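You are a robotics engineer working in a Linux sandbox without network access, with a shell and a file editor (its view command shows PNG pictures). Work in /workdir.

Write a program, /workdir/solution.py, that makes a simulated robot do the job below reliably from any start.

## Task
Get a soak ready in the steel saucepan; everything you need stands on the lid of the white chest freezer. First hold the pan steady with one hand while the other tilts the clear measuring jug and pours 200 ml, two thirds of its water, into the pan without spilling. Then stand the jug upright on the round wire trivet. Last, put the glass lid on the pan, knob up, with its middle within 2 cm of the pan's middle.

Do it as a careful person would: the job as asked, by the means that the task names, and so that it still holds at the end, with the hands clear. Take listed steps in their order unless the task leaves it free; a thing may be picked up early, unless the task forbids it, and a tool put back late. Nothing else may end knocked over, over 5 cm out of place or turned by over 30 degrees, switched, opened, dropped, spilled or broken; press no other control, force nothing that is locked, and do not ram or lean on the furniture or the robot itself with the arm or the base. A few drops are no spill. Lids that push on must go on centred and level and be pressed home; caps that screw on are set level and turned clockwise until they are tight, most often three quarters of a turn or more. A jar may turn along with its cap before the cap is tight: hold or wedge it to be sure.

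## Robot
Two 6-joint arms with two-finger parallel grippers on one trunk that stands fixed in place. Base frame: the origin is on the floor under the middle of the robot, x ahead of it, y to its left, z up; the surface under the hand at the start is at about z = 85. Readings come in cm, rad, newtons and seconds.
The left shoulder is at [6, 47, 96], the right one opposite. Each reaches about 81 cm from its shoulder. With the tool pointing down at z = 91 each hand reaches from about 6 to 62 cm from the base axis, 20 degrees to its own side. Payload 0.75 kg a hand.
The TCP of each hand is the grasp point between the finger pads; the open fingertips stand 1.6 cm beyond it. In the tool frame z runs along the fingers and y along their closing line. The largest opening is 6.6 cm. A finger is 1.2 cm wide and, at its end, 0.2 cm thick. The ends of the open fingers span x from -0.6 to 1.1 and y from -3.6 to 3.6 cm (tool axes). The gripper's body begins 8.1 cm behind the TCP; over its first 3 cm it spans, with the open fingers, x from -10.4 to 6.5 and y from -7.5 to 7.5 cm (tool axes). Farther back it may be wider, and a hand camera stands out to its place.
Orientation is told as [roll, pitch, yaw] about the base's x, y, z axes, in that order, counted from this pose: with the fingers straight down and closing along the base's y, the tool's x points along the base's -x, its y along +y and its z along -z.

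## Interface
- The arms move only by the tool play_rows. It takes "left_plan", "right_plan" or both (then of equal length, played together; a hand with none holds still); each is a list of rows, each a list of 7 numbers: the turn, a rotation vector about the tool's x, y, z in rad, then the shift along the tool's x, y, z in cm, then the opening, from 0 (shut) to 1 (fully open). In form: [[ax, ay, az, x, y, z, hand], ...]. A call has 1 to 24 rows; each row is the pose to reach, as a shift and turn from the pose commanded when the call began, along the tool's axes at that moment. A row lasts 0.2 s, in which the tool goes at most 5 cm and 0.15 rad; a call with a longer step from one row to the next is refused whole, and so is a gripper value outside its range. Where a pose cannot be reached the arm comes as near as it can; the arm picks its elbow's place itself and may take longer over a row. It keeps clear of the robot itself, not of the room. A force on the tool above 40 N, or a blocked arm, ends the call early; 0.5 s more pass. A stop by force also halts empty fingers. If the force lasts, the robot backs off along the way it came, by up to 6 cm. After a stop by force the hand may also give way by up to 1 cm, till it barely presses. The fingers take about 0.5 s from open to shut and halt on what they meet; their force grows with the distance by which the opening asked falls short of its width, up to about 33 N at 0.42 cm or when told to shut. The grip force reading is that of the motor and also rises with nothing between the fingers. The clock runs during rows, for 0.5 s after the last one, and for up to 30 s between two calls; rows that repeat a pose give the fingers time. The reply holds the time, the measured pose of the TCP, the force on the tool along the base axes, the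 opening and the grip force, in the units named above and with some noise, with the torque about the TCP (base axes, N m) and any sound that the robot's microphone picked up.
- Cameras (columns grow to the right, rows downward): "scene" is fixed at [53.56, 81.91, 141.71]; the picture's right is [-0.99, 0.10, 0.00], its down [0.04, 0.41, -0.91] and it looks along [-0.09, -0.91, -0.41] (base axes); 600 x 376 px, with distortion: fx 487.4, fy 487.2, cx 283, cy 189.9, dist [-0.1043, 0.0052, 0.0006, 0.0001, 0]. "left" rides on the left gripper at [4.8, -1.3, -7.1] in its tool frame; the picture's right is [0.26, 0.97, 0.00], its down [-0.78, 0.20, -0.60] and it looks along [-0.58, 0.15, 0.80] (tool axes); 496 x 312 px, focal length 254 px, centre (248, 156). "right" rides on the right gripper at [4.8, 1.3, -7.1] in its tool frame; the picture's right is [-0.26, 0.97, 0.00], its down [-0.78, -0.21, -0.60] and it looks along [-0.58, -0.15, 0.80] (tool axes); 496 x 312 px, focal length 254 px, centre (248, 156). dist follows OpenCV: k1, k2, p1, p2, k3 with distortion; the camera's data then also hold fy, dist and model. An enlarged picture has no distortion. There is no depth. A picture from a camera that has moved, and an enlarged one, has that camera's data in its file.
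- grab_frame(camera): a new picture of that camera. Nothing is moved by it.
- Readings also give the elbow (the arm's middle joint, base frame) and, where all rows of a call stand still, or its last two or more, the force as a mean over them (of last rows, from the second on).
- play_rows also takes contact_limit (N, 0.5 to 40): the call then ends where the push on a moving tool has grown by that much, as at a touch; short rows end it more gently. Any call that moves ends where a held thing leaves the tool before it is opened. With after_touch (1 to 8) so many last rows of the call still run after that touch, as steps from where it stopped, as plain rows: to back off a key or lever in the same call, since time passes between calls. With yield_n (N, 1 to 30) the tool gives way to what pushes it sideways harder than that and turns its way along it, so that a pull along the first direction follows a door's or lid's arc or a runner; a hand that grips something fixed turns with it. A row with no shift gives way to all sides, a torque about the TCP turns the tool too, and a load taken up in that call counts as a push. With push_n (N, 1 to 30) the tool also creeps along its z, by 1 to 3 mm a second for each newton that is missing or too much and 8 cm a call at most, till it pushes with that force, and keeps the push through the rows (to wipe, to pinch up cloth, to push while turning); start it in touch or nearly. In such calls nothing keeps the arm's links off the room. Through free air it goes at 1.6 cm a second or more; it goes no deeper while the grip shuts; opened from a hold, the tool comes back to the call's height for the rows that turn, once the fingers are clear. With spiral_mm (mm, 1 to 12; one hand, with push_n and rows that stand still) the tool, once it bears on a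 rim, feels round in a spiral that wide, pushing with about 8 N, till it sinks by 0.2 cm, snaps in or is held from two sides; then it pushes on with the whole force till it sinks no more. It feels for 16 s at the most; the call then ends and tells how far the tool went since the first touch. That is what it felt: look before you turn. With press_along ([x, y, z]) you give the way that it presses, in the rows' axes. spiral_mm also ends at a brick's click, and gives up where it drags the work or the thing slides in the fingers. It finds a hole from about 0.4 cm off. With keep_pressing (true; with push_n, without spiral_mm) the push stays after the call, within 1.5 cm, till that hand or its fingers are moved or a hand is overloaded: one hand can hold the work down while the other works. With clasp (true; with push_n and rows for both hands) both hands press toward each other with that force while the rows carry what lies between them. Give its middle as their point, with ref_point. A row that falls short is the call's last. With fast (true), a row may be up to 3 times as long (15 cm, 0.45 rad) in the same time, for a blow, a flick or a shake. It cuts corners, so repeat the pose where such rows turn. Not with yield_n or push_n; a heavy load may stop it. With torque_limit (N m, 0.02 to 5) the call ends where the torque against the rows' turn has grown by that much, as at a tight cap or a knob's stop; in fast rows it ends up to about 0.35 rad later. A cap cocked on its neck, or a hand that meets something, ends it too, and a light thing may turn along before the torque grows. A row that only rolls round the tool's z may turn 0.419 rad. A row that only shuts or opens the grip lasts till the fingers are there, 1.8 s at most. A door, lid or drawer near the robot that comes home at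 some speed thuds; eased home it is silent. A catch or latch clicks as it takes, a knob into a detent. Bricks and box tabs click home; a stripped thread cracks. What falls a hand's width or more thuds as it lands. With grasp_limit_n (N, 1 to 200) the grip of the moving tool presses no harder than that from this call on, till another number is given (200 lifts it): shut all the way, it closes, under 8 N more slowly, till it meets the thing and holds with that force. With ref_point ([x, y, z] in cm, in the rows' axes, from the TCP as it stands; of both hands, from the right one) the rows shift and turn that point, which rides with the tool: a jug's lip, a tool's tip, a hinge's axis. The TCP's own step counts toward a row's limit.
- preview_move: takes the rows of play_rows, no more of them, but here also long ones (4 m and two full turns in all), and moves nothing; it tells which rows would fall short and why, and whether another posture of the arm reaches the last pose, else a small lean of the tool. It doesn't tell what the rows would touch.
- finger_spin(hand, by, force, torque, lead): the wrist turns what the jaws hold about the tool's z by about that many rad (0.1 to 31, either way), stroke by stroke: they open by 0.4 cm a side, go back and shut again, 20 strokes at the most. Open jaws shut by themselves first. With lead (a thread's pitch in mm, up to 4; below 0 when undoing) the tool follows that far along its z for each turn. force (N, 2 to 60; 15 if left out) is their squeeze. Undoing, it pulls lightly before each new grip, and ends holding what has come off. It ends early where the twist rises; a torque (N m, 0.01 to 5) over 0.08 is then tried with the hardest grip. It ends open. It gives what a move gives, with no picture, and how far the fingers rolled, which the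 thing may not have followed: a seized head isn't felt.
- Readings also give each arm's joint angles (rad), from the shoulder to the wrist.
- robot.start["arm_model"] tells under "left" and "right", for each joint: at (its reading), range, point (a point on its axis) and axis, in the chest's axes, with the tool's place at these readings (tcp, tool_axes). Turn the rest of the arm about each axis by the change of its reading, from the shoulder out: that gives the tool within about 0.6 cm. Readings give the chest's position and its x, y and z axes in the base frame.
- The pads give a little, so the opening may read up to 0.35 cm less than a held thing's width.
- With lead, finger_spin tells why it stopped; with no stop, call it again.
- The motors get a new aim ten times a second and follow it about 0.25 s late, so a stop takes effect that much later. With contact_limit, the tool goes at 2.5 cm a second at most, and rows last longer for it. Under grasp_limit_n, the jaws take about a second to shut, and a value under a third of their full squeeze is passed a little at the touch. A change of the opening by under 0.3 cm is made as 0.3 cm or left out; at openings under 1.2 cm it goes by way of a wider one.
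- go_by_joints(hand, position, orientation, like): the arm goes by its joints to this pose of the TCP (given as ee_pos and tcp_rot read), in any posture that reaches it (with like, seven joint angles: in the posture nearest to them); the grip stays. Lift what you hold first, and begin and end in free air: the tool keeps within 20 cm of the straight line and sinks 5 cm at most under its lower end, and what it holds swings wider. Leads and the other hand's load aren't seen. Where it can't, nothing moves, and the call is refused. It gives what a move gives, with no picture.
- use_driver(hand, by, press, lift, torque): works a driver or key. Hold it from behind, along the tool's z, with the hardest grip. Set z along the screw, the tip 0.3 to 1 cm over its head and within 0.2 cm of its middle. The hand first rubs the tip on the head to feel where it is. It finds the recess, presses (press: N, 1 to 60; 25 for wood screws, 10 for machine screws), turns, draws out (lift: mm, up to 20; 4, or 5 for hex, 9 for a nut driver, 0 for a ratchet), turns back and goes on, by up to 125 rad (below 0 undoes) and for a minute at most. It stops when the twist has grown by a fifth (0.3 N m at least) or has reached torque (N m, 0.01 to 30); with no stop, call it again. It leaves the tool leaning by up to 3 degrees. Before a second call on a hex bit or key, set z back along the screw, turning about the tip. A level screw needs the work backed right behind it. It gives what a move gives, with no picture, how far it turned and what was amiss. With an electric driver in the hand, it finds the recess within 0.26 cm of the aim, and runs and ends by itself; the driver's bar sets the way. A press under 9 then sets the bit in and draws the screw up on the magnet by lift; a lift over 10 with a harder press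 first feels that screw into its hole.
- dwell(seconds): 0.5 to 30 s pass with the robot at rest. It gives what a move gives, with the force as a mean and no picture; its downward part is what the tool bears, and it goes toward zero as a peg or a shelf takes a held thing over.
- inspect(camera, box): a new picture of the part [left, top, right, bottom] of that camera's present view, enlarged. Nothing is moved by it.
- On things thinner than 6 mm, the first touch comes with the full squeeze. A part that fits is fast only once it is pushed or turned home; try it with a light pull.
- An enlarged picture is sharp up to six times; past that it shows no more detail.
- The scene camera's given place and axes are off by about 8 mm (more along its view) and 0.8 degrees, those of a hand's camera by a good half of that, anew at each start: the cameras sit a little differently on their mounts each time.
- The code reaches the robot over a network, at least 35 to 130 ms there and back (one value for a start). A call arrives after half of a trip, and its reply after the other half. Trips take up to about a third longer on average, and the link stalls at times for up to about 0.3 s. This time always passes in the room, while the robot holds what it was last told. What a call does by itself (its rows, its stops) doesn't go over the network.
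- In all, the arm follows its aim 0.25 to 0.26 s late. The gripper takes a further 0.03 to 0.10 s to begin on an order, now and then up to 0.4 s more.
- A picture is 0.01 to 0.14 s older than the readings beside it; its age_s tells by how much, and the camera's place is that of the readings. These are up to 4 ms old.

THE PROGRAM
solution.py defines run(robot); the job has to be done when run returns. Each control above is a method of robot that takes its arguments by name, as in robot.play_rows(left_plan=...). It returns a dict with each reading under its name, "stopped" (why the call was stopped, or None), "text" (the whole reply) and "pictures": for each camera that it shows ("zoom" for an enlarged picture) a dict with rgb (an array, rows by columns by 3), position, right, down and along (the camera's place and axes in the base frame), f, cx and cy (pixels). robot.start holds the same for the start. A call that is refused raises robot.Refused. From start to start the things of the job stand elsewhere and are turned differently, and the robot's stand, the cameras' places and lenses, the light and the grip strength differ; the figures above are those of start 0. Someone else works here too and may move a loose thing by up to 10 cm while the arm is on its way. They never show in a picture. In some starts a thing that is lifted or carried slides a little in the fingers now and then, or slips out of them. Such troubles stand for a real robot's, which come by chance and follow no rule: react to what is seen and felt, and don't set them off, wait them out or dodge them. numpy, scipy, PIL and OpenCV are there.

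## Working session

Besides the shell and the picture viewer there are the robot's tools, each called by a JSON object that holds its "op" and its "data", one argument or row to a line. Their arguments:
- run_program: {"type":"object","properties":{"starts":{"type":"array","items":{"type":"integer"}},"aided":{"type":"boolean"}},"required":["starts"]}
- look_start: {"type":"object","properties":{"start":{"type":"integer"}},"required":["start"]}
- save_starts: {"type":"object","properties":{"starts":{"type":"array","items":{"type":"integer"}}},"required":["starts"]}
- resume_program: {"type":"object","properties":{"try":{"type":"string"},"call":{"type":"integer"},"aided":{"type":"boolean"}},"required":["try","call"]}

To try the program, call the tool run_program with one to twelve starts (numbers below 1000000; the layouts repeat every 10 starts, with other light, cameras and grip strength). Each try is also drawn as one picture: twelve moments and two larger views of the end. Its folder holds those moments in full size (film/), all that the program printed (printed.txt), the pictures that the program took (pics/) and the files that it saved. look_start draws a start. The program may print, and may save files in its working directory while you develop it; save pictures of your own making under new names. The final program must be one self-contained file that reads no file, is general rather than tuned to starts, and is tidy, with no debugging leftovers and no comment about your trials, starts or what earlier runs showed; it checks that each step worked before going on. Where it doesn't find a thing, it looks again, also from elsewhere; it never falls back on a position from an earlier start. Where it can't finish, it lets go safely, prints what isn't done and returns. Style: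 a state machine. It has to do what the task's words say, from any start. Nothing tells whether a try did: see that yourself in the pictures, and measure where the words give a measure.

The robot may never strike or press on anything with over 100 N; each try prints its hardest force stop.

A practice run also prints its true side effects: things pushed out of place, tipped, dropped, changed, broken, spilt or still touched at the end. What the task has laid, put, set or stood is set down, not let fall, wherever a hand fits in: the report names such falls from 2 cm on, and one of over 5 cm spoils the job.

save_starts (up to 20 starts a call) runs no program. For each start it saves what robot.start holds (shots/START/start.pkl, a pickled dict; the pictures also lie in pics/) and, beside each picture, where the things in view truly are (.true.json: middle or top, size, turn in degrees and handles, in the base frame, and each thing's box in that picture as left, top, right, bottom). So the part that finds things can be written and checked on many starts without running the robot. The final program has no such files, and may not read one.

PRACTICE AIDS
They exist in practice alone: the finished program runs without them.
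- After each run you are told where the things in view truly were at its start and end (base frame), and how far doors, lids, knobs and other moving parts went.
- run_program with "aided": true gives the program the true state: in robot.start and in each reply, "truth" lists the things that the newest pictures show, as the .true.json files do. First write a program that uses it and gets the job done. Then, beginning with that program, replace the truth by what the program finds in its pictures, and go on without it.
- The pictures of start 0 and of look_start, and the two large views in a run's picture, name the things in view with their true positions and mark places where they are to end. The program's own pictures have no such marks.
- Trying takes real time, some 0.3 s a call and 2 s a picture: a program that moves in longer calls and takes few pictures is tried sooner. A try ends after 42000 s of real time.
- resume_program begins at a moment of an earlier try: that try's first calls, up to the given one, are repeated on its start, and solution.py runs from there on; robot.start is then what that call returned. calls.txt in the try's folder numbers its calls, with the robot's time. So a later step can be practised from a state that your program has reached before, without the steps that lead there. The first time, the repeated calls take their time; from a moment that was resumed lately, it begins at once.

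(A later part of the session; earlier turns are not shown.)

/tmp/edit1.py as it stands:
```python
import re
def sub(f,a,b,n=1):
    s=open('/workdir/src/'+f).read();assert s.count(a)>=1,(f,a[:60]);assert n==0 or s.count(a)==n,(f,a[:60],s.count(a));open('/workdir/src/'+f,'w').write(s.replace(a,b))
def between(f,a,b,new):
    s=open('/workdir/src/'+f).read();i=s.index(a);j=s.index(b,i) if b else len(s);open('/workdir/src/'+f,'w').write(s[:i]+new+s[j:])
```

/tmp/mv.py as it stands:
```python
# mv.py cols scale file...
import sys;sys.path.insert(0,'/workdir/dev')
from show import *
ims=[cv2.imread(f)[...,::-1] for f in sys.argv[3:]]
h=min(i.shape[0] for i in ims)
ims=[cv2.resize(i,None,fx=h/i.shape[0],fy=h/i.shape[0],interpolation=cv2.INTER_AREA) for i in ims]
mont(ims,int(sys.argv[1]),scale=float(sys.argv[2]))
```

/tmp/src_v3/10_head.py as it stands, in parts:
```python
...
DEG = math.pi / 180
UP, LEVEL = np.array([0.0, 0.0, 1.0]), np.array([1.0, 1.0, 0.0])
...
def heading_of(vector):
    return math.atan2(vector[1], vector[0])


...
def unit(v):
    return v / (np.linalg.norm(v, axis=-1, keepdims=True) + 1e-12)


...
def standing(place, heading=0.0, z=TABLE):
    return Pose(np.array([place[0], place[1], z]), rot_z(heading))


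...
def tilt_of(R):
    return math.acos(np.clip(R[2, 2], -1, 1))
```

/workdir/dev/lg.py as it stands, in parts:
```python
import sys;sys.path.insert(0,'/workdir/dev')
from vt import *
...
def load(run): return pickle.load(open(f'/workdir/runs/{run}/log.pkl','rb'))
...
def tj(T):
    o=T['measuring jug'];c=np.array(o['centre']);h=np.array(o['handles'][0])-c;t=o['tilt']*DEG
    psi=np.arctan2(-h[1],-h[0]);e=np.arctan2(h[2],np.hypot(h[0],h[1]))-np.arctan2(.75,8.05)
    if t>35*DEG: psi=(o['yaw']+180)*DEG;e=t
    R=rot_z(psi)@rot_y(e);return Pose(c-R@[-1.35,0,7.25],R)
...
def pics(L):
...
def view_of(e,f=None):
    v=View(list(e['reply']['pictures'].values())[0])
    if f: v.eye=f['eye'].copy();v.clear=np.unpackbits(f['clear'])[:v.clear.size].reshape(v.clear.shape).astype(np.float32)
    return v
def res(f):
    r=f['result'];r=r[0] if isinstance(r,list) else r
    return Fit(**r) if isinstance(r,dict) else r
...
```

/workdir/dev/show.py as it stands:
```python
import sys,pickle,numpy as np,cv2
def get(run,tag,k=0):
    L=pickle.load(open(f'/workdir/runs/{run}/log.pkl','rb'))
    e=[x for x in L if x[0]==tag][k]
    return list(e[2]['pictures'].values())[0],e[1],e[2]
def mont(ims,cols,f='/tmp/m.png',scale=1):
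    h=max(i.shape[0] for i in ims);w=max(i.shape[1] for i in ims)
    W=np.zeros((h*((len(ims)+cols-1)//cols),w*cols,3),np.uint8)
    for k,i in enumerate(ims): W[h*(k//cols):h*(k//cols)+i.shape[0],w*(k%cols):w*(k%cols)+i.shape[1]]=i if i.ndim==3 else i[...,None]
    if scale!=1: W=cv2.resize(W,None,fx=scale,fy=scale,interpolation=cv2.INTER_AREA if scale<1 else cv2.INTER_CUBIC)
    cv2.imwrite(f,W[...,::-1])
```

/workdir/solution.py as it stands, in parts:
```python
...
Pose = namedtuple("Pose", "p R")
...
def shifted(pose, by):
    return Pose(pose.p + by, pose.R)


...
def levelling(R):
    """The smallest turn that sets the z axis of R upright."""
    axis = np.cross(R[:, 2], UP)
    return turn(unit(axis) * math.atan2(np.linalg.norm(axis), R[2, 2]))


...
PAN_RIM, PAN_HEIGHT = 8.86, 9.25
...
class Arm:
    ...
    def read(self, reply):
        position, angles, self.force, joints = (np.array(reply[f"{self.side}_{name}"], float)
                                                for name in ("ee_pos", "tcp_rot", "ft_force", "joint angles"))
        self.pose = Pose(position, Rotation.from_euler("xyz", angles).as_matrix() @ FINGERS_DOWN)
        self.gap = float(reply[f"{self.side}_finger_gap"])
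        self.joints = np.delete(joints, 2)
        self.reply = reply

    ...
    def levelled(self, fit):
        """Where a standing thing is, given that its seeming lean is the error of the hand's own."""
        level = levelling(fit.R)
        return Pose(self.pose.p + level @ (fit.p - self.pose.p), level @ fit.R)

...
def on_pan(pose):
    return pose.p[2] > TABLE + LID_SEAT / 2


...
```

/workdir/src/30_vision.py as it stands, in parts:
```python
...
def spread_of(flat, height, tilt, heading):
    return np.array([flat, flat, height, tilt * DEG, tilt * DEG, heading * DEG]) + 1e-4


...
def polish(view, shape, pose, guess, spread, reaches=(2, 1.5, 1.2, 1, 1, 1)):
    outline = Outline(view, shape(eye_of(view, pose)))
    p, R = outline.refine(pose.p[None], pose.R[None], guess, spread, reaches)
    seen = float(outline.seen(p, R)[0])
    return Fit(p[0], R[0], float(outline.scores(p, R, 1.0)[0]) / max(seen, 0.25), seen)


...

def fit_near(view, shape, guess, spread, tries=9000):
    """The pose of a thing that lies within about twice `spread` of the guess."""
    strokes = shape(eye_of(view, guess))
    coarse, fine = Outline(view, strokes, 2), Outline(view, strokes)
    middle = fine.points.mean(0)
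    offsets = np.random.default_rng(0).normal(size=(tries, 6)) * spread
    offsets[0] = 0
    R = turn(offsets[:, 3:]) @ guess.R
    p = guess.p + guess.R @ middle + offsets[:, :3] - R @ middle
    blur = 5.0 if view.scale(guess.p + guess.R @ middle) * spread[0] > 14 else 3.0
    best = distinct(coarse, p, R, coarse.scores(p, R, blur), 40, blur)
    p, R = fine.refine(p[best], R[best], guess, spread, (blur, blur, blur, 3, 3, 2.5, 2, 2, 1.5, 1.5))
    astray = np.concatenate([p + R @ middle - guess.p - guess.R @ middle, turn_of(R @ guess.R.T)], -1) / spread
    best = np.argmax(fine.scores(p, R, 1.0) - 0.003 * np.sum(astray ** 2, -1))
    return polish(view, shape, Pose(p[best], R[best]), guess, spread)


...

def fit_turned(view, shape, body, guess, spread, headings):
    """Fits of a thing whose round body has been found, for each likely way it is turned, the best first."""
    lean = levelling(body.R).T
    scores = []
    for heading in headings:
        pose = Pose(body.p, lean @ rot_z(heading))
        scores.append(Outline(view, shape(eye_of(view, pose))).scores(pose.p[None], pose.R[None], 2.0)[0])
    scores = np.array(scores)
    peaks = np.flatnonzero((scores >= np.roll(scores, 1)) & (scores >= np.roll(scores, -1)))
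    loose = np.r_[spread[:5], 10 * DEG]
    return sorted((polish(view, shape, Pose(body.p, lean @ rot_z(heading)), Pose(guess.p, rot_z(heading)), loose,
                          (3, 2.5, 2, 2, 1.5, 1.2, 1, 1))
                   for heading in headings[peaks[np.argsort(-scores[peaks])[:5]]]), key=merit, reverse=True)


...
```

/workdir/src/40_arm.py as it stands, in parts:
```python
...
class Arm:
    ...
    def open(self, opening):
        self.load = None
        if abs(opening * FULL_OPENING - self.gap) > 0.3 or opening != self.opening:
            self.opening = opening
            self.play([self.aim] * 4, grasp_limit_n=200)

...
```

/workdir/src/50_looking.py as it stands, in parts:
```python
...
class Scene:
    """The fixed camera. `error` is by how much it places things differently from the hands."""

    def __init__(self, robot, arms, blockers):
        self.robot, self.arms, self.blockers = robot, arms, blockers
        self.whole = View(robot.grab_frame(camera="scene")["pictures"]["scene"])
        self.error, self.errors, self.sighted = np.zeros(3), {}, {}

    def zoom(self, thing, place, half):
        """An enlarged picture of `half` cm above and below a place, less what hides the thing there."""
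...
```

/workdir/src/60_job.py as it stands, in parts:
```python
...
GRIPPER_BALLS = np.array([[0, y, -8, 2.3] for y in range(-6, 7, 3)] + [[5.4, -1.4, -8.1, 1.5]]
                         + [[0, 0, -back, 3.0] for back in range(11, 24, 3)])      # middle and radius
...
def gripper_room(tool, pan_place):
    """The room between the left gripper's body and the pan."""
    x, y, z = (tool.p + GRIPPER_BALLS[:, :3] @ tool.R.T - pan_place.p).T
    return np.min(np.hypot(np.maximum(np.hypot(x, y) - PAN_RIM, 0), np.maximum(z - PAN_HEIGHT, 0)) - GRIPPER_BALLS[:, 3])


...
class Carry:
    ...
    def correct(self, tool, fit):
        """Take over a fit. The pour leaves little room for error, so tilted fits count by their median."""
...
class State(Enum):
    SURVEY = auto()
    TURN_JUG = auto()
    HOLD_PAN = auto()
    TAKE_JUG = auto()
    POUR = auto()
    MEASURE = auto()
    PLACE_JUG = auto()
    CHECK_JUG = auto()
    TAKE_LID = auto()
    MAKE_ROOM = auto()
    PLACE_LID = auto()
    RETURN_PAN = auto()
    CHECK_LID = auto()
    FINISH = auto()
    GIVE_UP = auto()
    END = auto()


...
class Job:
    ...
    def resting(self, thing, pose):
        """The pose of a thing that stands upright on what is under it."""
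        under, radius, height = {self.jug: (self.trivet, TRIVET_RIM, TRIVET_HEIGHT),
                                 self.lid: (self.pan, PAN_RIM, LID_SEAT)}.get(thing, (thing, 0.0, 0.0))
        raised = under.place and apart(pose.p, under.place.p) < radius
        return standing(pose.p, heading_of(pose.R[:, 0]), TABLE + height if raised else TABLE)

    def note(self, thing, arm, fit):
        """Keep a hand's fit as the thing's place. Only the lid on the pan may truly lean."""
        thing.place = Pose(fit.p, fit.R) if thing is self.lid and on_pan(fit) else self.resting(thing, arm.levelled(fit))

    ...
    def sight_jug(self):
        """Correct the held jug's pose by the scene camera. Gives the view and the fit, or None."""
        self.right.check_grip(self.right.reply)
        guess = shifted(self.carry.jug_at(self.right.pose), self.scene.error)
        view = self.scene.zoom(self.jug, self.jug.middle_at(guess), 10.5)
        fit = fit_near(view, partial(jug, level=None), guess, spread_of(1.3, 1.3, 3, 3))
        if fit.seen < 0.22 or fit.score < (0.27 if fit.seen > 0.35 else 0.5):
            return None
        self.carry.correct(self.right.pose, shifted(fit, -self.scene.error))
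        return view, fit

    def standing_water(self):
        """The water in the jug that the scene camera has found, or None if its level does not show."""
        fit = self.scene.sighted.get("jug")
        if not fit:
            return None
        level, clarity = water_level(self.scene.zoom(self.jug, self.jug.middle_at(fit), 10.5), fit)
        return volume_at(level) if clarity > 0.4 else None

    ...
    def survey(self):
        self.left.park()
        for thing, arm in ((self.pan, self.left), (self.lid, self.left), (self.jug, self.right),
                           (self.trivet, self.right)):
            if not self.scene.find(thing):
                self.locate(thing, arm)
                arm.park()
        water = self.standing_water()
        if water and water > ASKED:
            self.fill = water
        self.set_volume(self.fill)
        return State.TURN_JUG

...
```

```bash
cd /workdir; cat > /tmp/lean.py <<'E'
import sys;sys.path.insert(0,'/workdir/dev')
from lg import *
A=[]
for run in sum((runs(p) for p in sys.argv[1:]),[]):
    L=load(run);ts=[]
    for e in L:
        if e['kind']=='fit' and e['shape']=='jug': f=e
        if e['kind']=='sight' and e['state']=='POUR' and e['truth']['measuring jug']['tilt']>25 and e['ok'] and len(ts)<4:
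            ts.append(tilt_of(res(f).R)/DEG-e['truth']['measuring jug']['tilt']);u=unit(tj(e['truth']).R[:,2]*LEVEL)
    leans={'pan':[],'jug':[],'trivet':[],'lid':[]}
    for c,fs in pics(L):
        if c['name']!='inspect' or c['state'] not in('SURVEY','HOLD_PAN','TURN_JUG') or not fs: continue
        f=fs[-1];nm=f['shape'].replace('round_','')
        if f['fn'] not in('fit_turned','fit_near') or nm not in leans or res(f).score<.4: continue
        v=view_of(c,f);r=res(f);sh={'pan':pan,'jug':jug,'trivet':round_trivet,'lid':lid}[nm]
        g=polish(v,sh,r,standing(r.p,heading_of(r.R[:,0]),r.p[2]),spread_of(3,3,4,5),(1.5,1.2,1,1,1,1,1,1,1,1))
        leans[nm].append(g.R[:,2]@u/DEG)
    row=[np.median(ts)]+[np.median(leans[k]) if leans[k] else np.nan for k in leans];A.append(row+[np.sign(v.eye[1])])
    print(run,int(np.sign(v.eye[1])),'tilt err %+.1f'%row[0],{k:np.round(x,1).tolist() for k,x in leans.items()})
A=np.array(A);pickle.dump(A,open('/tmp/lean.pkl','wb'))
for i,k in enumerate(leans,1):
    m=np.isfinite(A[:,i]);print(k,m.sum(),'corr',np.corrcoef(A[m,0],A[m,i])[0,1].round(2),'sd before',A[m,0].std().round(2),'after',(A[m,0]-A[m,i]).std().round(2),'mean',(A[m,0]-A[m,i]).mean().round(2))
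E
python3 /tmp/lean.py '025*' '021*' '023*' '018*' | cut -c1-200
```

```text
025_start310 1 tilt err -1.1 {'pan': [-0.2, -0.2, -0.3], 'jug': [-0.4, -0.5], 'trivet': [-0.7], 'lid': [-0.5]}
025_start311 1 tilt err -0.6 {'pan': [0.1, 0.1, 0.2], 'jug': [0.0, 0.1], 'trivet': [-0.6], 'lid': [-0.1]}
025_start312 -1 tilt err -0.1 {'pan': [0.2, 0.2, 0.2], 'jug': [0.1, 0.0], 'trivet': [0.3], 'lid': [0.3]}
025_start313 -1 tilt err -0.4 {'pan': [-0.0, 0.0, 0.0, -0.0, -0.1], 'jug': [0.3, 0.2, 0.3, 0.2, 0.1, 0.1], 'trivet': [0.6], 'lid': [0.4]}
025_start314 -1 tilt err -0.5 {'pan': [-0.4, -0.4, -0.4], 'jug': [-0.2, -0.2], 'trivet': [-1.0], 'lid': [-0.1]}
025_start315 1 tilt err -0.2 {'pan': [-0.8, -0.8, -0.8], 'jug': [-0.8, -0.8, -0.9, -0.9, -0.8, -0.7, -0.7, -0.7, -0.8], 'trivet': [-0.1], 'lid': [-0.5]}
025_start316 1 tilt err -1.0 {'pan': [-0.1, -0.2, -0.2], 'jug': [-0.2, -0.2], 'trivet': [-0.1], 'lid': [-0.5]}
025_start317 1 tilt err +0.7 {'pan': [0.3, 0.3, 0.3], 'jug': [0.5, 0.6, 0.5, 0.6], 'trivet': [0.7], 'lid': [0.0]}
025_start318 1 tilt err +0.6 {'pan': [0.4, 0.5, 0.4, 0.6, 0.5], 'jug': [0.5, 0.5, 0.4, 0.5, 0.5, 0.4], 'trivet': [0.1], 'lid': [-0.7]}
025_start319 -1 tilt err -1.4 {'pan': [-0.7, -0.8, -0.7], 'jug': [-0.6, -0.6, -0.5, -0.8], 'trivet': [-0.4], 'lid': [-0.4]}
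025_start323 -1 tilt err -0.6 {'pan': [-0.2, -0.3, -0.3], 'jug': [-0.1, -0.1, -0.1, -0.1, -0.2, -0.1], 'trivet': [0.1], 'lid': [-0.0]}
025_start327 -1 tilt err +0.5 {'pan': [0.9, 0.9, 0.9], 'jug': [0.6, 0.6, 0.1, 0.5], 'trivet': [1.0], 'lid': [0.8]}
021_start118 1 tilt err +nan {'pan': [0.2, 0.2, 0.0], 'jug': [0.3, 0.3, 0.3, 0.3, 0.3, 0.6], 'trivet': [], 'lid': [0.2]}
021_start120 -1 tilt err -0.1 {'pan': [0.7, 0.2, 0.2], 'jug': [1.1, 1.1], 'trivet': [0.2], 'lid': [1.0]}
021_start121 -1 tilt err -0.9 {'pan': [0.3, 0.3, 0.3], 'jug': [0.5, 0.5], 'trivet': [-0.3], 'lid': [0.5]}
021_start124 1 tilt err -0.7 {'pan': [0.5, 0.5, 0.5, 0.5, 0.5], 'jug': [0.4, 0.4], 'trivet': [0.9], 'lid': [0.1]}
021_start126 1 tilt err -0.6 {'pan': [-0.2, -0.2, -0.3], 'jug': [-0.2, -0.2], 'trivet': [-0.1], 'lid': [-0.3]}
023_start132 -1 tilt err -0.9 {'pan': [0.6, 0.6, 0.6], 'jug': [0.5, 0.5], 'trivet': [1.1], 'lid': [0.9]}
023_start137 -1 tilt err -0.8 {'pan': [-0.3, -0.2, -0.2], 'jug': [-0.4, -0.4, -0.3, -0.5, -0.1], 'trivet': [-0.1], 'lid': [-0.3]}
018_start120 -1 tilt err +0.3 {'pan': [0.7, 0.2, 0.4, 0.7], 'jug': [1.1, 1.1], 'trivet': [0.2], 'lid': [1.0]}
pan 20 corr nan sd before nan after nan mean nan
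jug 20 corr nan sd before nan after nan mean nan
trivet 19 corr 0.43 sd before 0.59 after 0.62 mean -0.49
lid 20 corr nan sd before nan after nan mean nan
numpy/_core/fromnumeric.py:3860: RuntimeWarning: Mean of empty slice.
  return _methods._mean(a, axis=axis, dtype=dtype,
numpy/_core/_methods.py:144: RuntimeWarning: invalid value encountered in scalar divide
  ret = ret.dtype.type(ret / rcount)
```

```bash
cd /workdir; cat > /tmp/lean2.py <<'E'
import sys;sys.path.insert(0,'/workdir/dev')
from lg import *
A=[]
for run in sum((runs(p) for p in sys.argv[1:]),[]):
    L=load(run);ts=[]
    for e in L:
        if e['kind']=='fit' and e['shape']=='jug': f=e
        if e['kind']=='sight' and e['state']=='POUR' and e['truth']['measuring jug']['tilt']>25 and len(ts)<4:
            ts.append(tilt_of(res(f).R)/DEG-e['truth']['measuring jug']['tilt']);u=unit(tj(e['truth']).R[:,2]*LEVEL)
    got={}
    for c,fs in pics(L):
        if c['name']!='inspect' or c['state']!='SURVEY' or not fs: continue
        f=fs[-1];nm=f['shape'].replace('round_','')
        if f['fn']!='fit_turned' or nm not in('pan','jug') or res(f).score<.4: continue
        v=view_of(c,f);r=res(f);sh={'pan':pan,'jug':jug}[nm]
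        g=polish(v,sh,r,standing(r.p,heading_of(r.R[:,0]),r.p[2]),spread_of(3,3,4,5),(1.5,1.2,1,1,1,1,1,1,1,1))
        got[nm]=(r.R[:,2]@u/DEG,g.R[:,2]@u/DEG)
    A.append([np.median(ts),*got['pan'],*got.get('jug',got['pan'])]);print(run,np.array(A[-1]))
A=np.array(A)
for n,x in(('none',0*A[:,0]),('pan as is',A[:,1]),('pan loose',A[:,2]),('jug as is',A[:,3]),('both as is',(A[:,1]+A[:,3])/2),('both loose',(A[:,2]+A[:,4])/2)): print(n,(A[:,0]-x).mean().round(2),(A[:,0]-x).std().round(2))
print(np.polyfit(A[:,2],A[:,1],1),np.polyfit(A[:,1],A[:,0],1))
E
python3 /tmp/lean2.py '025*' | tail -8;python3 /tmp/lean2.py '025*' '021*' '023*' | tail -7
```

```text
025_start327 [0.48 0.78 0.88 0.53 0.61]
none -0.34 0.65
pan as is -0.29 0.46
pan loose -0.28 0.45
jug as is -0.3 0.44
both as is -0.3 0.45
both loose -0.29 0.43
[ 0.85 -0.  ] [ 1.18 -0.28]
none -0.43 0.57
pan as is -0.49 0.51
pan loose -0.49 0.52
jug as is -0.52 0.52
both as is -0.51 0.51
both loose -0.51 0.52
[0.86 0.  ] [ 0.69 -0.47]
```

```bash
cd /workdir; python3 - <<'E'
exec(open('/tmp/edit1.py').read())
sub('50_looking.py','''    """The fixed camera. `error` is by how much it places things differently from the hands."""''','''    """The fixed camera. It places things by `error` apart from the hands, and `level` sets its axes upright."""''')
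sub('50_looking.py','''        self.error, self.errors, self.sighted = np.zeros(3), {}, {}''','''        self.error, self.level, self.errors, self.sighted = np.zeros(3), np.eye(3), {}, {}''')
sub('60_job.py','''        self.carry.correct(self.right.pose, shifted(fit, -self.scene.error))''','''        self.carry.correct(self.right.pose, Pose(fit.p - self.scene.error, self.scene.level @ fit.R))''')
sub('60_job.py','''        water = self.standing_water()
        if water and''','''        if self.scene.sighted["pan"]:
            self.scene.level = levelling(self.scene.sighted["pan"].R)
        water = self.standing_water()
        if water and''')
E
python3 dev/mock.py 2>&1 | grep -c '^Done'; ./build.sh; awk 'length>120{print FILENAME": "FNR": "length}' solution.py; python3 -m pyflakes solution.py 2>&1 | head; grep -n -i 'debug\|trial\|start [0-9]\|TODO\|pickle\|open(' solution.py; cp solution.py /tmp/sol_v4.py; cp -r src /tmp/src_v4
```

```text
10
1568 solution.py
solution.py: 983: 121
solution.py: 1212: 121
python3.13: No module named pyflakes
789:    def open(self, opening):
831:        self.open(opening)
1196:        arm.open(1.0)
1225:            arm.open(0.0)
1358:        arm.open(0.65)
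```

```bash
cd /workdir; sed -n '983p;1212p' solution.py; python3 - <<'E'
exec(open('/tmp/edit1.py').read())
sub('60_job.py','''    return np.min(np.hypot(np.maximum(np.hypot(x, y) - PAN_RIM, 0), np.maximum(z - PAN_HEIGHT, 0)) - GRIPPER_BALLS[:, 3])''','''    beside, over = np.maximum(np.hypot(x, y) - PAN_RIM, 0), np.maximum(z - PAN_HEIGHT, 0)
    return np.min(np.hypot(beside, over) - GRIPPER_BALLS[:, 3])''')
sub('60_job.py','''        thing.place = Pose(fit.p, fit.R) if thing is self.lid and on_pan(fit) else self.resting(thing, arm.levelled(fit))''','''        may_lean = thing is self.lid and on_pan(fit)
        thing.place = Pose(fit.p, fit.R) if may_lean else self.resting(thing, arm.levelled(fit))''')
E
python3 dev/mock.py 2>&1 | grep -c '^Done'; ./build.sh; awk 'length>120{print FILENAME": "FNR": "length}' solution.py
python3 - <<'E'
import ast,re
s=open('/workdir/solution.py').read();t=ast.parse(s)
names=set()
for n in ast.walk(t):
    if isinstance(n,(ast.FunctionDef,ast.ClassDef)): names.add(n.name)
    if isinstance(n,ast.Name) and isinstance(n.ctx,ast.Store): names.add(n.id)
    if isinstance(n,ast.Attribute) and isinstance(n.ctx,ast.Store): names.add(n.attr)
    if isinstance(n,ast.alias): names.add(n.asname or n.name)
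print([n for n in names if len(re.findall(r'\b'+n+r'\b',s))<2])
E
cp solution.py /tmp/sol_v4.py; rm -r /tmp/src_v4; cp -r src /tmp/src_v4
```

```text
    return np.min(np.hypot(np.maximum(np.hypot(x, y) - PAN_RIM, 0), np.maximum(z - PAN_HEIGHT, 0)) - GRIPPER_BALLS[:, 3])
        thing.place = Pose(fit.p, fit.R) if thing is self.lid and on_pan(fit) else self.resting(thing, arm.levelled(fit))
10
1570 solution.py
['return_pan', 'place_lid', 'take_jug', 'take_lid', 'measure', 'finish', 'check_lid', 'place_jug', 'make_room', 'turn_jug', 'check_jug', 'hold_pan', 'survey', 'give_up']
```

{"op": "run_program", "data": {
  "starts": [400,401,402,403,404,405,406,407,408,409]
}}

```text
start 400: the program ran to its end; ended at 148 s after 137 calls; force stops 0; side effects: none; picture: runs/026_start400/film.png
truly, at the start (base frame, cm): saucepan middle [38.7, 12.2, 89.9], turned 180.0 degrees; measuring jug middle [39.6, -18.0, 92.2], turned -107.0 degrees; wire trivet top [63.0, -10.0, 86.5], turned 145.0 degrees; saucepan lid middle [72.1, 14.0, 87.9], turned -13.0 degrees; chest freezer lid middle [53.8, 10.0, 82.2], turned to -0.0 degrees (shut 0.0, open 80.0)
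truly, at the end (base frame, cm): saucepan middle [38.7, 12.5, 89.9], turned 180.0 degrees; measuring jug middle [63.0, -11.4, 93.7], turned -98.0 degrees; wire trivet top [63.0, -10.0, 86.5], turned 145.0 degrees; saucepan lid middle [47.1, 12.7, 96.6], turned -41.0 degrees
truly, parts that move: chest freezer lid turns from 0 (shut) to 80 (open) degrees: -0 at the start, -0 to -0 on the way, -0 at the end
Poured 188 ml, by the water left in the jug.
The lid is 0.6 cm from the pan's middle and leans by 1 degrees.
The jug on the trivet holds 108 of its 298 ml.
Done.

start 401: the program ran to its end; ended at 148 s after 137 calls; force stops 0; side effects: none; picture: runs/026_start401/film.png
truly, at the start (base frame, cm): saucepan middle [38.7, 12.3, 89.9], turned -180.0 degrees; measuring jug middle [34.6, -8.8, 92.2], turned -82.0 degrees; wire trivet top [63.0, -10.0, 86.5], turned 145.0 degrees; saucepan lid middle [70.8, 18.1, 87.9], turned -50.0 degrees; chest freezer lid middle [53.8, 10.0, 82.2], turned to -0.0 degrees (shut 0.0, open 80.0)
truly, at the end (base frame, cm): saucepan middle [38.6, 12.6, 89.9], turned 180.0 degrees; measuring jug middle [62.4, -10.1, 93.7], turned -98.0 degrees; wire trivet top [63.0, -10.0, 86.5], turned 145.0 degrees; saucepan lid middle [46.8, 12.7, 96.6], turned -81.0 degrees
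truly, parts that move: chest freezer lid turns from 0 (shut) to 80 (open) degrees: -0 at the start, -0 to -0 on the way, -0 at the end
Poured 208 ml, by the water left in the jug.
The lid is 0.3 cm from the pan's middle and leans by 1 degrees.
The jug on the trivet holds 89 of its 296 ml.
Done.

start 402: the program ran to its end; ended at 153 s after 134 calls; force stops 0; side effects: none; picture: runs/026_start402/film.png
truly, at the start (base frame, cm): saucepan middle [38.7, 7.3, 89.9], turned -180.0 degrees; measuring jug middle [36.9, -12.5, 92.2], turned -99.0 degrees; wire trivet top [63.0, -15.0, 86.5], turned 145.0 degrees; saucepan lid middle [71.9, 20.4, 87.9], turned -110.0 degrees; chest freezer lid middle [53.8, 5.0, 82.2], turned to -0.0 degrees (shut 0.0, open 80.0)
truly, at the end (base frame, cm): saucepan middle [38.6, 7.6, 89.9], turned -179.0 degrees; measuring jug middle [62.5, -14.3, 93.7], turned -103.0 degrees; saucepan lid middle [47.0, 7.8, 96.6], turned -179.0 degrees
truly, parts that move: chest freezer lid turns from 0 (shut) to 80 (open) degrees: -0 at the start, -0 to -0 on the way, -0 at the end
Poured 196 ml, by the water left in the jug.
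The lid is 0.4 cm from the pan's middle and leans by 2 degrees.
The jug on the trivet holds 105 of its 301 ml.
Done.

start 403: the program ran to its end; ended at 212 s after 188 calls; force stops 0; side effects: none; picture: runs/026_start403/film.png
truly, at the start (base frame, cm): saucepan middle [38.7, 7.3, 89.9], turned -180.0 degrees; measuring jug middle [39.3, -19.6, 92.2], turned 158.0 degrees; wire trivet top [63.0, -15.0, 86.5], turned 145.0 degrees; saucepan lid middle [68.2, 14.4, 87.9], turned -103.0 degrees; chest freezer lid middle [53.8, 5.0, 82.2], turned to -0.0 degrees (shut 0.0, open 80.0)
truly, at the end (base frame, cm): saucepan middle [38.7, 7.4, 89.9], turned 180.0 degrees; measuring jug middle [62.5, -16.9, 93.7], turned -103.0 degrees; wire trivet top [63.0, -15.0, 86.5], turned 145.0 degrees; saucepan lid middle [46.9, 7.5, 96.6], turned -147.0 degrees
truly, parts that move: chest freezer lid turns from 0 (shut) to 80 (open) degrees: -0 at the start, -0 to -0 on the way, -0 at the end
Poured 185 ml, by the water left in the jug.
Poured 206 ml, by the water left in the jug.
The lid is 0.5 cm from the pan's middle and leans by 3 degrees.
The jug on the trivet holds 95 of its 299 ml.
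Done.

start 404: the program ran to its end; ended at 174 s after 165 calls; force stops 0; side effects: none; picture: runs/026_start404/film.png
truly, at the start (base frame, cm): saucepan middle [38.7, 12.2, 89.9], turned 180.0 degrees; measuring jug middle [35.1, -8.9, 92.2], turned -99.0 degrees; wire trivet top [63.0, -10.0, 86.5], turned 145.0 degrees; saucepan lid middle [67.9, 15.4, 87.9], turned -180.0 degrees; chest freezer lid middle [53.8, 10.0, 82.2], turned to -0.0 degrees (shut 0.0, open 80.0)
truly, at the end (base frame, cm): saucepan middle [38.7, 12.3, 89.9], turned -180.0 degrees; measuring jug middle [63.1, -9.6, 93.7], turned -101.0 degrees; wire trivet top [63.0, -10.0, 86.5], turned 145.0 degrees; saucepan lid middle [47.1, 12.4, 96.6], turned 168.0 degrees
truly, parts that move: chest freezer lid turns from 0 (shut) to 80 (open) degrees: -0 at the start, -0 to -0 on the way, -0 at the end
Poured 142 ml, by the water left in the jug.
Poured 226 ml, by the water left in the jug.
The lid is 0.4 cm from the pan's middle and leans by 1 degrees.
The jug on the trivet holds 69 of its 299 ml.
Done.

start 405: the program ran to its end; ended at 250 s after 225 calls; force stops 0; side effects: none; picture: runs/026_start405/film.png
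truly, at the start (base frame, cm): saucepan middle [38.7, 12.3, 89.9], turned -180.0 degrees; measuring jug middle [42.8, -8.0, 92.2], turned 92.0 degrees; wire trivet top [63.0, -10.0, 86.5], turned 145.0 degrees; saucepan lid middle [72.1, 22.9, 87.9], turned 86.0 degrees; chest freezer lid middle [53.8, 10.0, 82.2], turned to -0.0 degrees (shut 0.0, open 80.0)
truly, at the end (base frame, cm): saucepan middle [38.6, 12.6, 89.9], turned -178.0 degrees; measuring jug middle [62.7, -10.0, 93.7], turned -100.0 degrees; wire trivet top [63.0, -10.0, 86.5], turned 145.0 degrees; saucepan lid middle [46.8, 12.9, 96.5], turned 50.0 degrees
truly, parts that move: chest freezer lid turns from 0 (shut) to 80 (open) degrees: -0 at the start, -0 to -0 on the way, -0 at the end
Poured 179 ml, by the water left in the jug.
Poured 205 ml, by the water left in the jug.
The lid is 0.4 cm from the pan's middle and leans by 2 degrees.
The jug on the trivet holds 93 of its 298 ml.
Done.

start 406: the program ran to its end; ended at 219 s after 227 calls; force stops 4, the hardest at 40 N; side effects: none; picture: runs/026_start406/film.png
truly, at the start (base frame, cm): saucepan middle [38.7, 2.3, 89.9], turned -180.0 degrees; measuring jug middle [37.6, -20.7, 92.2], turned -106.0 degrees; wire trivet top [63.0, -20.0, 86.5], turned 145.0 degrees; saucepan lid middle [70.4, 11.5, 87.9], turned -55.0 degrees; chest freezer lid middle [53.8, 0.0, 82.2], turned to -0.0 degrees (shut 0.0, open 80.0)
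truly, at the end (base frame, cm): saucepan middle [43.3, 2.1, 89.9], turned -177.0 degrees; measuring jug middle [62.1, -21.2, 93.7], turned -110.0 degrees; wire trivet top [63.0, -20.0, 86.5], turned 145.0 degrees; saucepan lid middle [51.7, 2.6, 96.6], turned -71.0 degrees
truly, parts that move: chest freezer lid turns from 0 (shut) to 80 (open) degrees: -0 at the start, -0 to -0 on the way, -0 at the end
HOLD_PAN: the pan has been moved
Poured 193 ml, by the water left in the jug.
PLACE_LID: the left arm was stopped: stopped in row 13 (left hand): the force on the tool passed its limit at 40 N (the readings are from after the stop); the commanded pose is now the measured one
PLACE_LID: the left arm was stopped: stopped in row 6 (left hand): the force on the tool passed its limit at 40 N (the readings are from after the stop); the commanded pose is now the measured one
PLACE_LID: the left arm was stopped: stopped in row 6 (left hand): the force on the tool passed its limit at 40 N (the readings are from after the stop); the commanded pose is now the measured one
PLACE_LID: the left arm was stopped: stopped in row 7 (left hand): the force on the tool passed its limit at 40 N (the readings are from after the stop); the commanded pose is now the measured one
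The lid is 0.9 cm from the pan's middle and leans by 6 degrees.
Done.

start 407: the program ran to its end; ended at 162 s after 156 calls; force stops 0; side effects: none; picture: runs/026_start407/film.png
truly, at the start (base frame, cm): saucepan middle [38.7, 12.3, 89.9], turned -180.0 degrees; measuring jug middle [41.1, -16.7, 92.2], turned -67.0 degrees; wire trivet top [63.0, -10.0, 86.5], turned 145.0 degrees; saucepan lid middle [70.0, 26.1, 87.9], turned -54.0 degrees; chest freezer lid middle [53.8, 10.0, 82.2], turned to -0.0 degrees (shut 0.0, open 80.0)
truly, at the end (base frame, cm): saucepan middle [38.5, 12.7, 89.9], turned -178.0 degrees; measuring jug middle [63.1, -12.0, 93.7], turned -101.0 degrees; wire trivet top [63.0, -10.0, 86.5], turned 145.0 degrees; saucepan lid middle [46.7, 13.0, 96.5], turned -94.0 degrees
truly, parts that move: chest freezer lid turns from 0 (shut) to 80 (open) degrees: -0 at the start, -0 to -0 on the way, -0 at the end
Poured 188 ml, by the water left in the jug.
The lid is 0.4 cm from the pan's middle and leans by 0 degrees.
The jug on the trivet holds 110 of its 298 ml.
Done.

start 408: the program ran to its end; ended at 195 s after 180 calls; force stops 0; side effects: none; picture: runs/026_start408/film.png
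truly, at the start (base frame, cm): saucepan middle [38.7, 12.3, 89.9], turned -180.0 degrees; measuring jug middle [37.4, -13.0, 92.2], turned 168.0 degrees; wire trivet top [63.0, -10.0, 86.5], turned 145.0 degrees; saucepan lid middle [69.0, 27.0, 87.9], turned 75.0 degrees; chest freezer lid middle [53.8, 10.0, 82.2], turned to -0.0 degrees (shut 0.0, open 80.0)
truly, at the end (base frame, cm): saucepan middle [38.7, 12.3, 89.9], turned -180.0 degrees; measuring jug middle [63.4, -13.0, 93.7], turned -102.0 degrees; saucepan lid middle [47.1, 12.4, 96.6], turned 36.0 degrees
truly, parts that move: chest freezer lid turns from 0 (shut) to 80 (open) degrees: -0 at the start, -0 to -0 on the way, -0 at the end
Poured 196 ml, by the water left in the jug.
The lid is 0.7 cm from the pan's middle and leans by 2 degrees.
The jug on the trivet holds 105 of its 300 ml.
Done.

start 409: the program ran to its end; ended at 161 s after 166 calls; force stops 0; side effects: none; picture: runs/026_start409/film.png
truly, at the start (base frame, cm): saucepan middle [38.7, 7.2, 89.9], turned 180.0 degrees; measuring jug middle [39.5, -12.1, 92.2], turned -156.0 degrees; wire trivet top [63.0, -15.0, 86.5], turned 145.0 degrees; saucepan lid middle [69.4, 17.8, 87.9], turned -26.0 degrees; chest freezer lid middle [53.8, 5.0, 82.2], turned to -0.0 degrees (shut 0.0, open 80.0)
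truly, at the end (base frame, cm): saucepan middle [38.7, 7.2, 89.9], turned 180.0 degrees; measuring jug middle [62.8, -15.1, 93.7], turned -103.0 degrees; wire trivet top [63.0, -15.0, 86.5], turned 145.0 degrees; saucepan lid middle [46.9, 7.3, 96.5], turned -72.0 degrees
truly, parts that move: chest freezer lid turns from 0 (shut) to 80 (open) degrees: -0 at the start, -0 to -0 on the way, -0 at the end
Poured 208 ml, by the water left in the jug.
The lid is 0.3 cm from the pan's middle and leans by 1 degrees.
The jug on the trivet holds 93 of its 301 ml.
Done.
```

```bash
cd /workdir; for r in runs/026_*; do echo $r $(stat -c %y $r/solution.py | cut -c12-19) $(stat -c %y $r/printed.txt | cut -c12-19); done; ls runs/026_start406/pics | grep png | tr '\n' ' '; echo; sed -n 110,230p runs/026_start406/calls.txt | tr '\n' ';'; echo;  ls runs/026_start404/pics | grep png | tr '\n' ' '
```

```text
runs/026_start400 16:37:25 17:41:37
runs/026_start401 16:37:09 17:36:13
runs/026_start402 16:36:37 17:44:06
runs/026_start403 16:37:23 17:54:59
runs/026_start404 16:36:35 17:52:19
runs/026_start405 16:37:09 17:57:29
runs/026_start406 16:36:37 17:43:40
runs/026_start407 16:36:35 17:39:01
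runs/026_start408 16:36:35 17:45:05
runs/026_start409 16:37:09 17:42:30
000_left.png 000_right.png 000_scene.png 001_left.png 002_right.png 003_scene.png 005_zoom.png 006_zoom.png 007_zoom.png 008_zoom.png 009_zoom.png 010_zoom.png 011_zoom.png 012_zoom.png 013_zoom.png 014_zoom.png 015_zoom.png 016_zoom.png 017_zoom.png 019_zoom.png 021_right.png 023_right.png 026_right.png 028_zoom.png 029_zoom.png 031_right.png 034_zoom.png 036_left.png 042_left.png 045_left.png 046_zoom.png 054_zoom.png 056_left.png 062_left.png 065_left.png 066_zoom.png 078_right.png 080_right.png 083_right.png 084_zoom.png 092_zoom.png 095_zoom.png 098_zoom.png 100_zoom.png 103_zoom.png 105_zoom.png 113_zoom.png 114_zoom.png 115_zoom.png 116_zoom.png 117_zoom.png 118_zoom.png 120_zoom.png 136_zoom.png 137_zoom.png 138_zoom.png 139_zoom.png 140_zoom.png 141_zoom.png 142_zoom.png 143_zoom.png 144_zoom.png 145_zoom.png 150_right.png 151_zoom.png 152_zoom.png 153_zoom.png 158_right.png 166_zoom.png 167_zoom.png 170_left.png 176_left.png 180_left.png 181_zoom.png 182_zoom.png 183_zoom.png 184_zoom.png 185_zoom.png 189_zoom.png 192_right.png 197_zoom.png 200_right.png 205_zoom.png 207_right.png 213_zoom.png 215_right.png 221_zoom.png 223_right.png 229_right.png 233_right.png 252_right.png 254_zoom.png 255_zoom.png 256_zoom.png 257_zoom.png 258_zoom.png 
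110 101.3 s play_rows;111 102.3 s play_rows;112 103.3 s play_rows;113 104.1 s play_rows;114 105.7 s play_rows;115 107.9 s play_rows;116 109.3 s play_rows;117 109.4 s inspect;118 109.6 s inspect;119 109.9 s inspect;120 110.1 s inspect;121 110.3 s inspect;122 110.5 s inspect;123 110.8 s inspect;124 111.0 s inspect;125 111.2 s inspect;126 111.5 s inspect;127 114.1 s go_by_joints;128 114.9 s play_rows;129 116.5 s play_rows;130 116.6 s grab_frame;131 117.0 s inspect;132 117.4 s inspect;133 117.9 s inspect;134 119.0 s play_rows;135 120.2 s go_by_joints;136 121.2 s play_rows;137 121.3 s grab_frame;138 122.6 s play_rows;139 124.2 s go_by_joints;140 125.8 s play_rows;141 127.6 s play_rows;142 128.8 s play_rows;143 130.2 s go_by_joints;144 130.3 s inspect;145 130.6 s inspect;146 132.3 s go_by_joints;147 133.3 s play_rows;148 133.4 s grab_frame;149 134.9 s play_rows;150 137.0 s go_by_joints;151 138.8 s play_rows;152 139.6 s play_rows;153 139.7 s grab_frame;154 141.4 s play_rows;155 142.2 s play_rows;156 142.3 s grab_frame;157 142.8 s inspect;158 143.1 s inspect;159 143.4 s inspect;160 143.7 s inspect;161 144.0 s inspect;162 146.0 s play_rows;163 146.8 s play_rows;164 149.0 s play_rows;165 149.1 s inspect;166 150.8 s go_by_joints;167 150.9 s grab_frame;168 154.4 s play_rows;169 155.5 s dwell;170 157.1 s go_by_joints;171 158.2 s dwell;172 158.2 s inspect;173 160.0 s go_by_joints;174 160.1 s grab_frame;175 162.1 s play_rows;176 163.1 s dwell;177 164.7 s go_by_joints;178 165.8 s dwell;179 165.9 s inspect;180 167.6 s go_by_joints;181 167.7 s grab_frame;182 169.7 s play_rows;183 170.7 s dwell;184 172.3 s go_by_joints;185 173.4 s dwell;186 173.4 s inspect;187 175.2 s go_by_joints;188 175.3 s grab_frame;189 177.8 s play_rows;190 178.9 s dwell;191 180.5 s go_by_joints;192 181.6 s dwell;193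 181.6 s inspect;194 183.4 s go_by_joints;195 183.5 s grab_frame;196 186.0 s play_rows;197 187.2 s play_rows;198 189.6 s play_rows;199 190.5 s play_rows;200 190.6 s grab_frame;201 192.2 s play_rows;202 193.2 s play_rows;203 194.0 s play_rows;204 194.1 s grab_frame;205 195.6 s play_rows;206 196.6 s play_rows;207 197.6 s play_rows;208 198.6 s play_rows;209 199.6 s play_rows;210 200.6 s play_rows;211 201.6 s play_rows;212 202.6 s play_rows;213 203.6 s play_rows;214 204.6 s play_rows;215 205.6 s play_rows;216 206.4 s play_rows;217 208.8 s play_rows;218 211.0 s play_rows;219 212.4 s play_rows;220 215.1 s go_by_joints;221 215.2 s grab_frame;222 217.1 s go_by_joints;223 217.2 s inspect;224 217.6 s inspect;225 218.1 s inspect;226 218.5 s inspect;227 218.9 s inspect;
000_left.png 000_right.png 000_scene.png 001_left.png 002_right.png 003_scene.png 005_zoom.png 006_zoom.png 007_zoom.png 008_zoom.png 009_zoom.png 010_zoom.png 011_zoom.png 012_zoom.png 013_zoom.png 014_zoom.png 017_right.png 019_zoom.png 021_left.png 027_left.png 031_left.png 032_zoom.png 042_right.png 045_right.png 048_right.png 049_zoom.png 056_zoom.png 059_zoom.png 062_zoom.png 064_zoom.png 067_zoom.png 069_zoom.png 077_zoom.png 080_zoom.png 083_zoom.png 086_zoom.png 088_zoom.png 090_zoom.png 098_zoom.png 099_zoom.png 101_zoom.png 105_zoom.png 120_zoom.png 121_zoom.png 126_right.png 135_zoom.png 136_zoom.png 139_left.png 146_left.png 148_left.png 149_zoom.png 153_zoom.png 154_zoom.png 155_zoom.png 156_zoom.png 157_zoom.png 159_right.png 165_right.png 168_right.png 173_right.png 189_right.png 191_zoom.png 192_zoom.png 
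```

View /workdir/runs/026_start406/film.png

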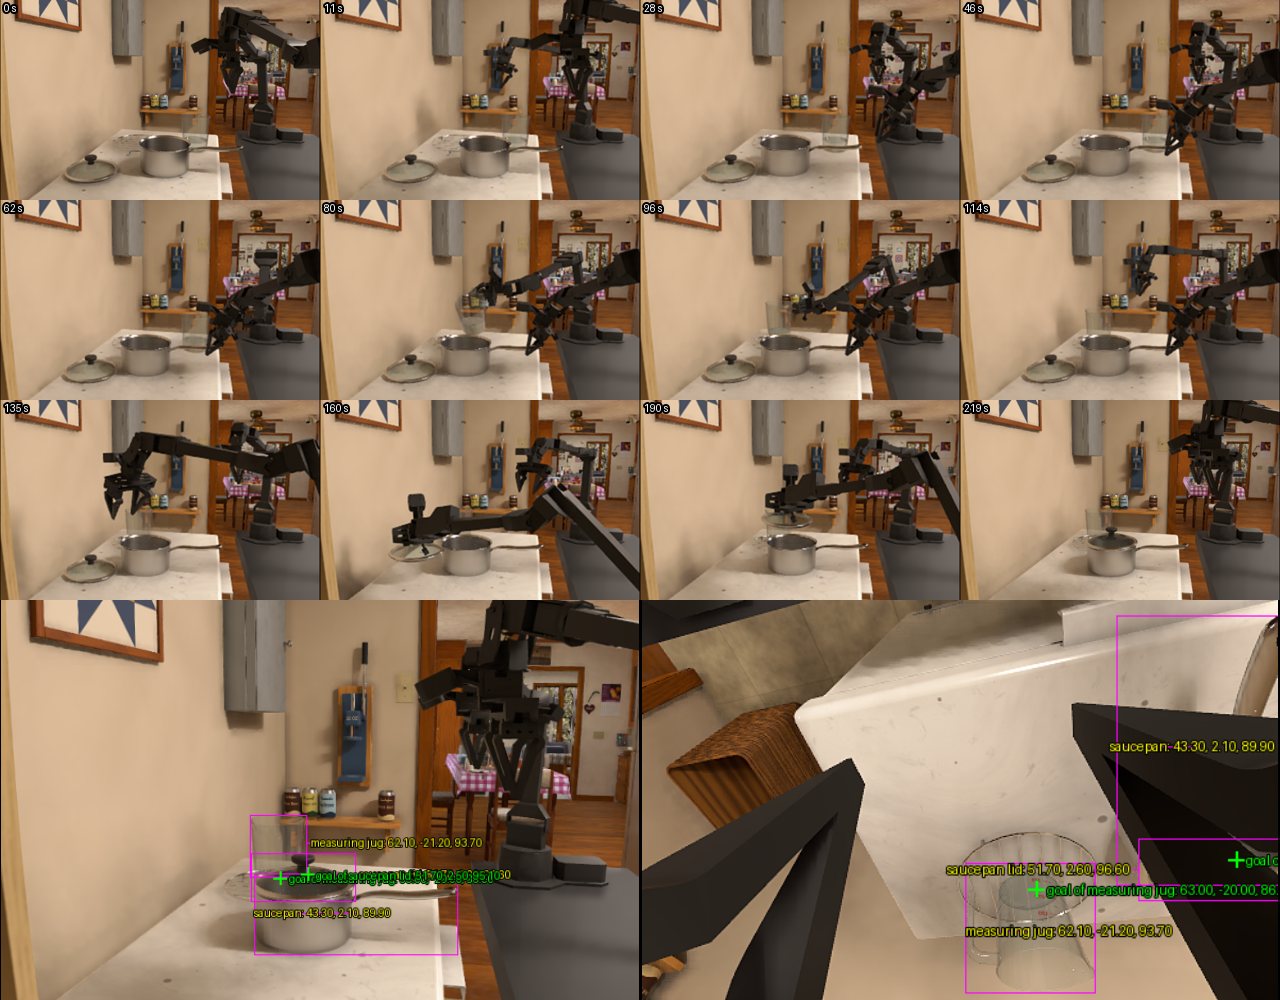

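```bash
cd /workdir; A=runs/026_start406/pics; python3 /tmp/mv.py 3 1 $A/189_zoom.png $A/197_zoom.png $A/205_zoom.png $A/213_zoom.png $A/221_zoom.png runs/026_start406/film/09*.png $A/192_right.png $A/200_right.png $A/223_right.png; cat $A/180_left.json
```

```text
{"position": [61.43, 21.85, 89.8], "right": [0.7778, 0.5794, -0.2436], "down": [0.024, 0.36, 0.9327], "along": [0.628, -0.7313, 0.2661], "f": 254.4, "cx": 248.0, "cy": 156.0, "age_s": 0.018}
```

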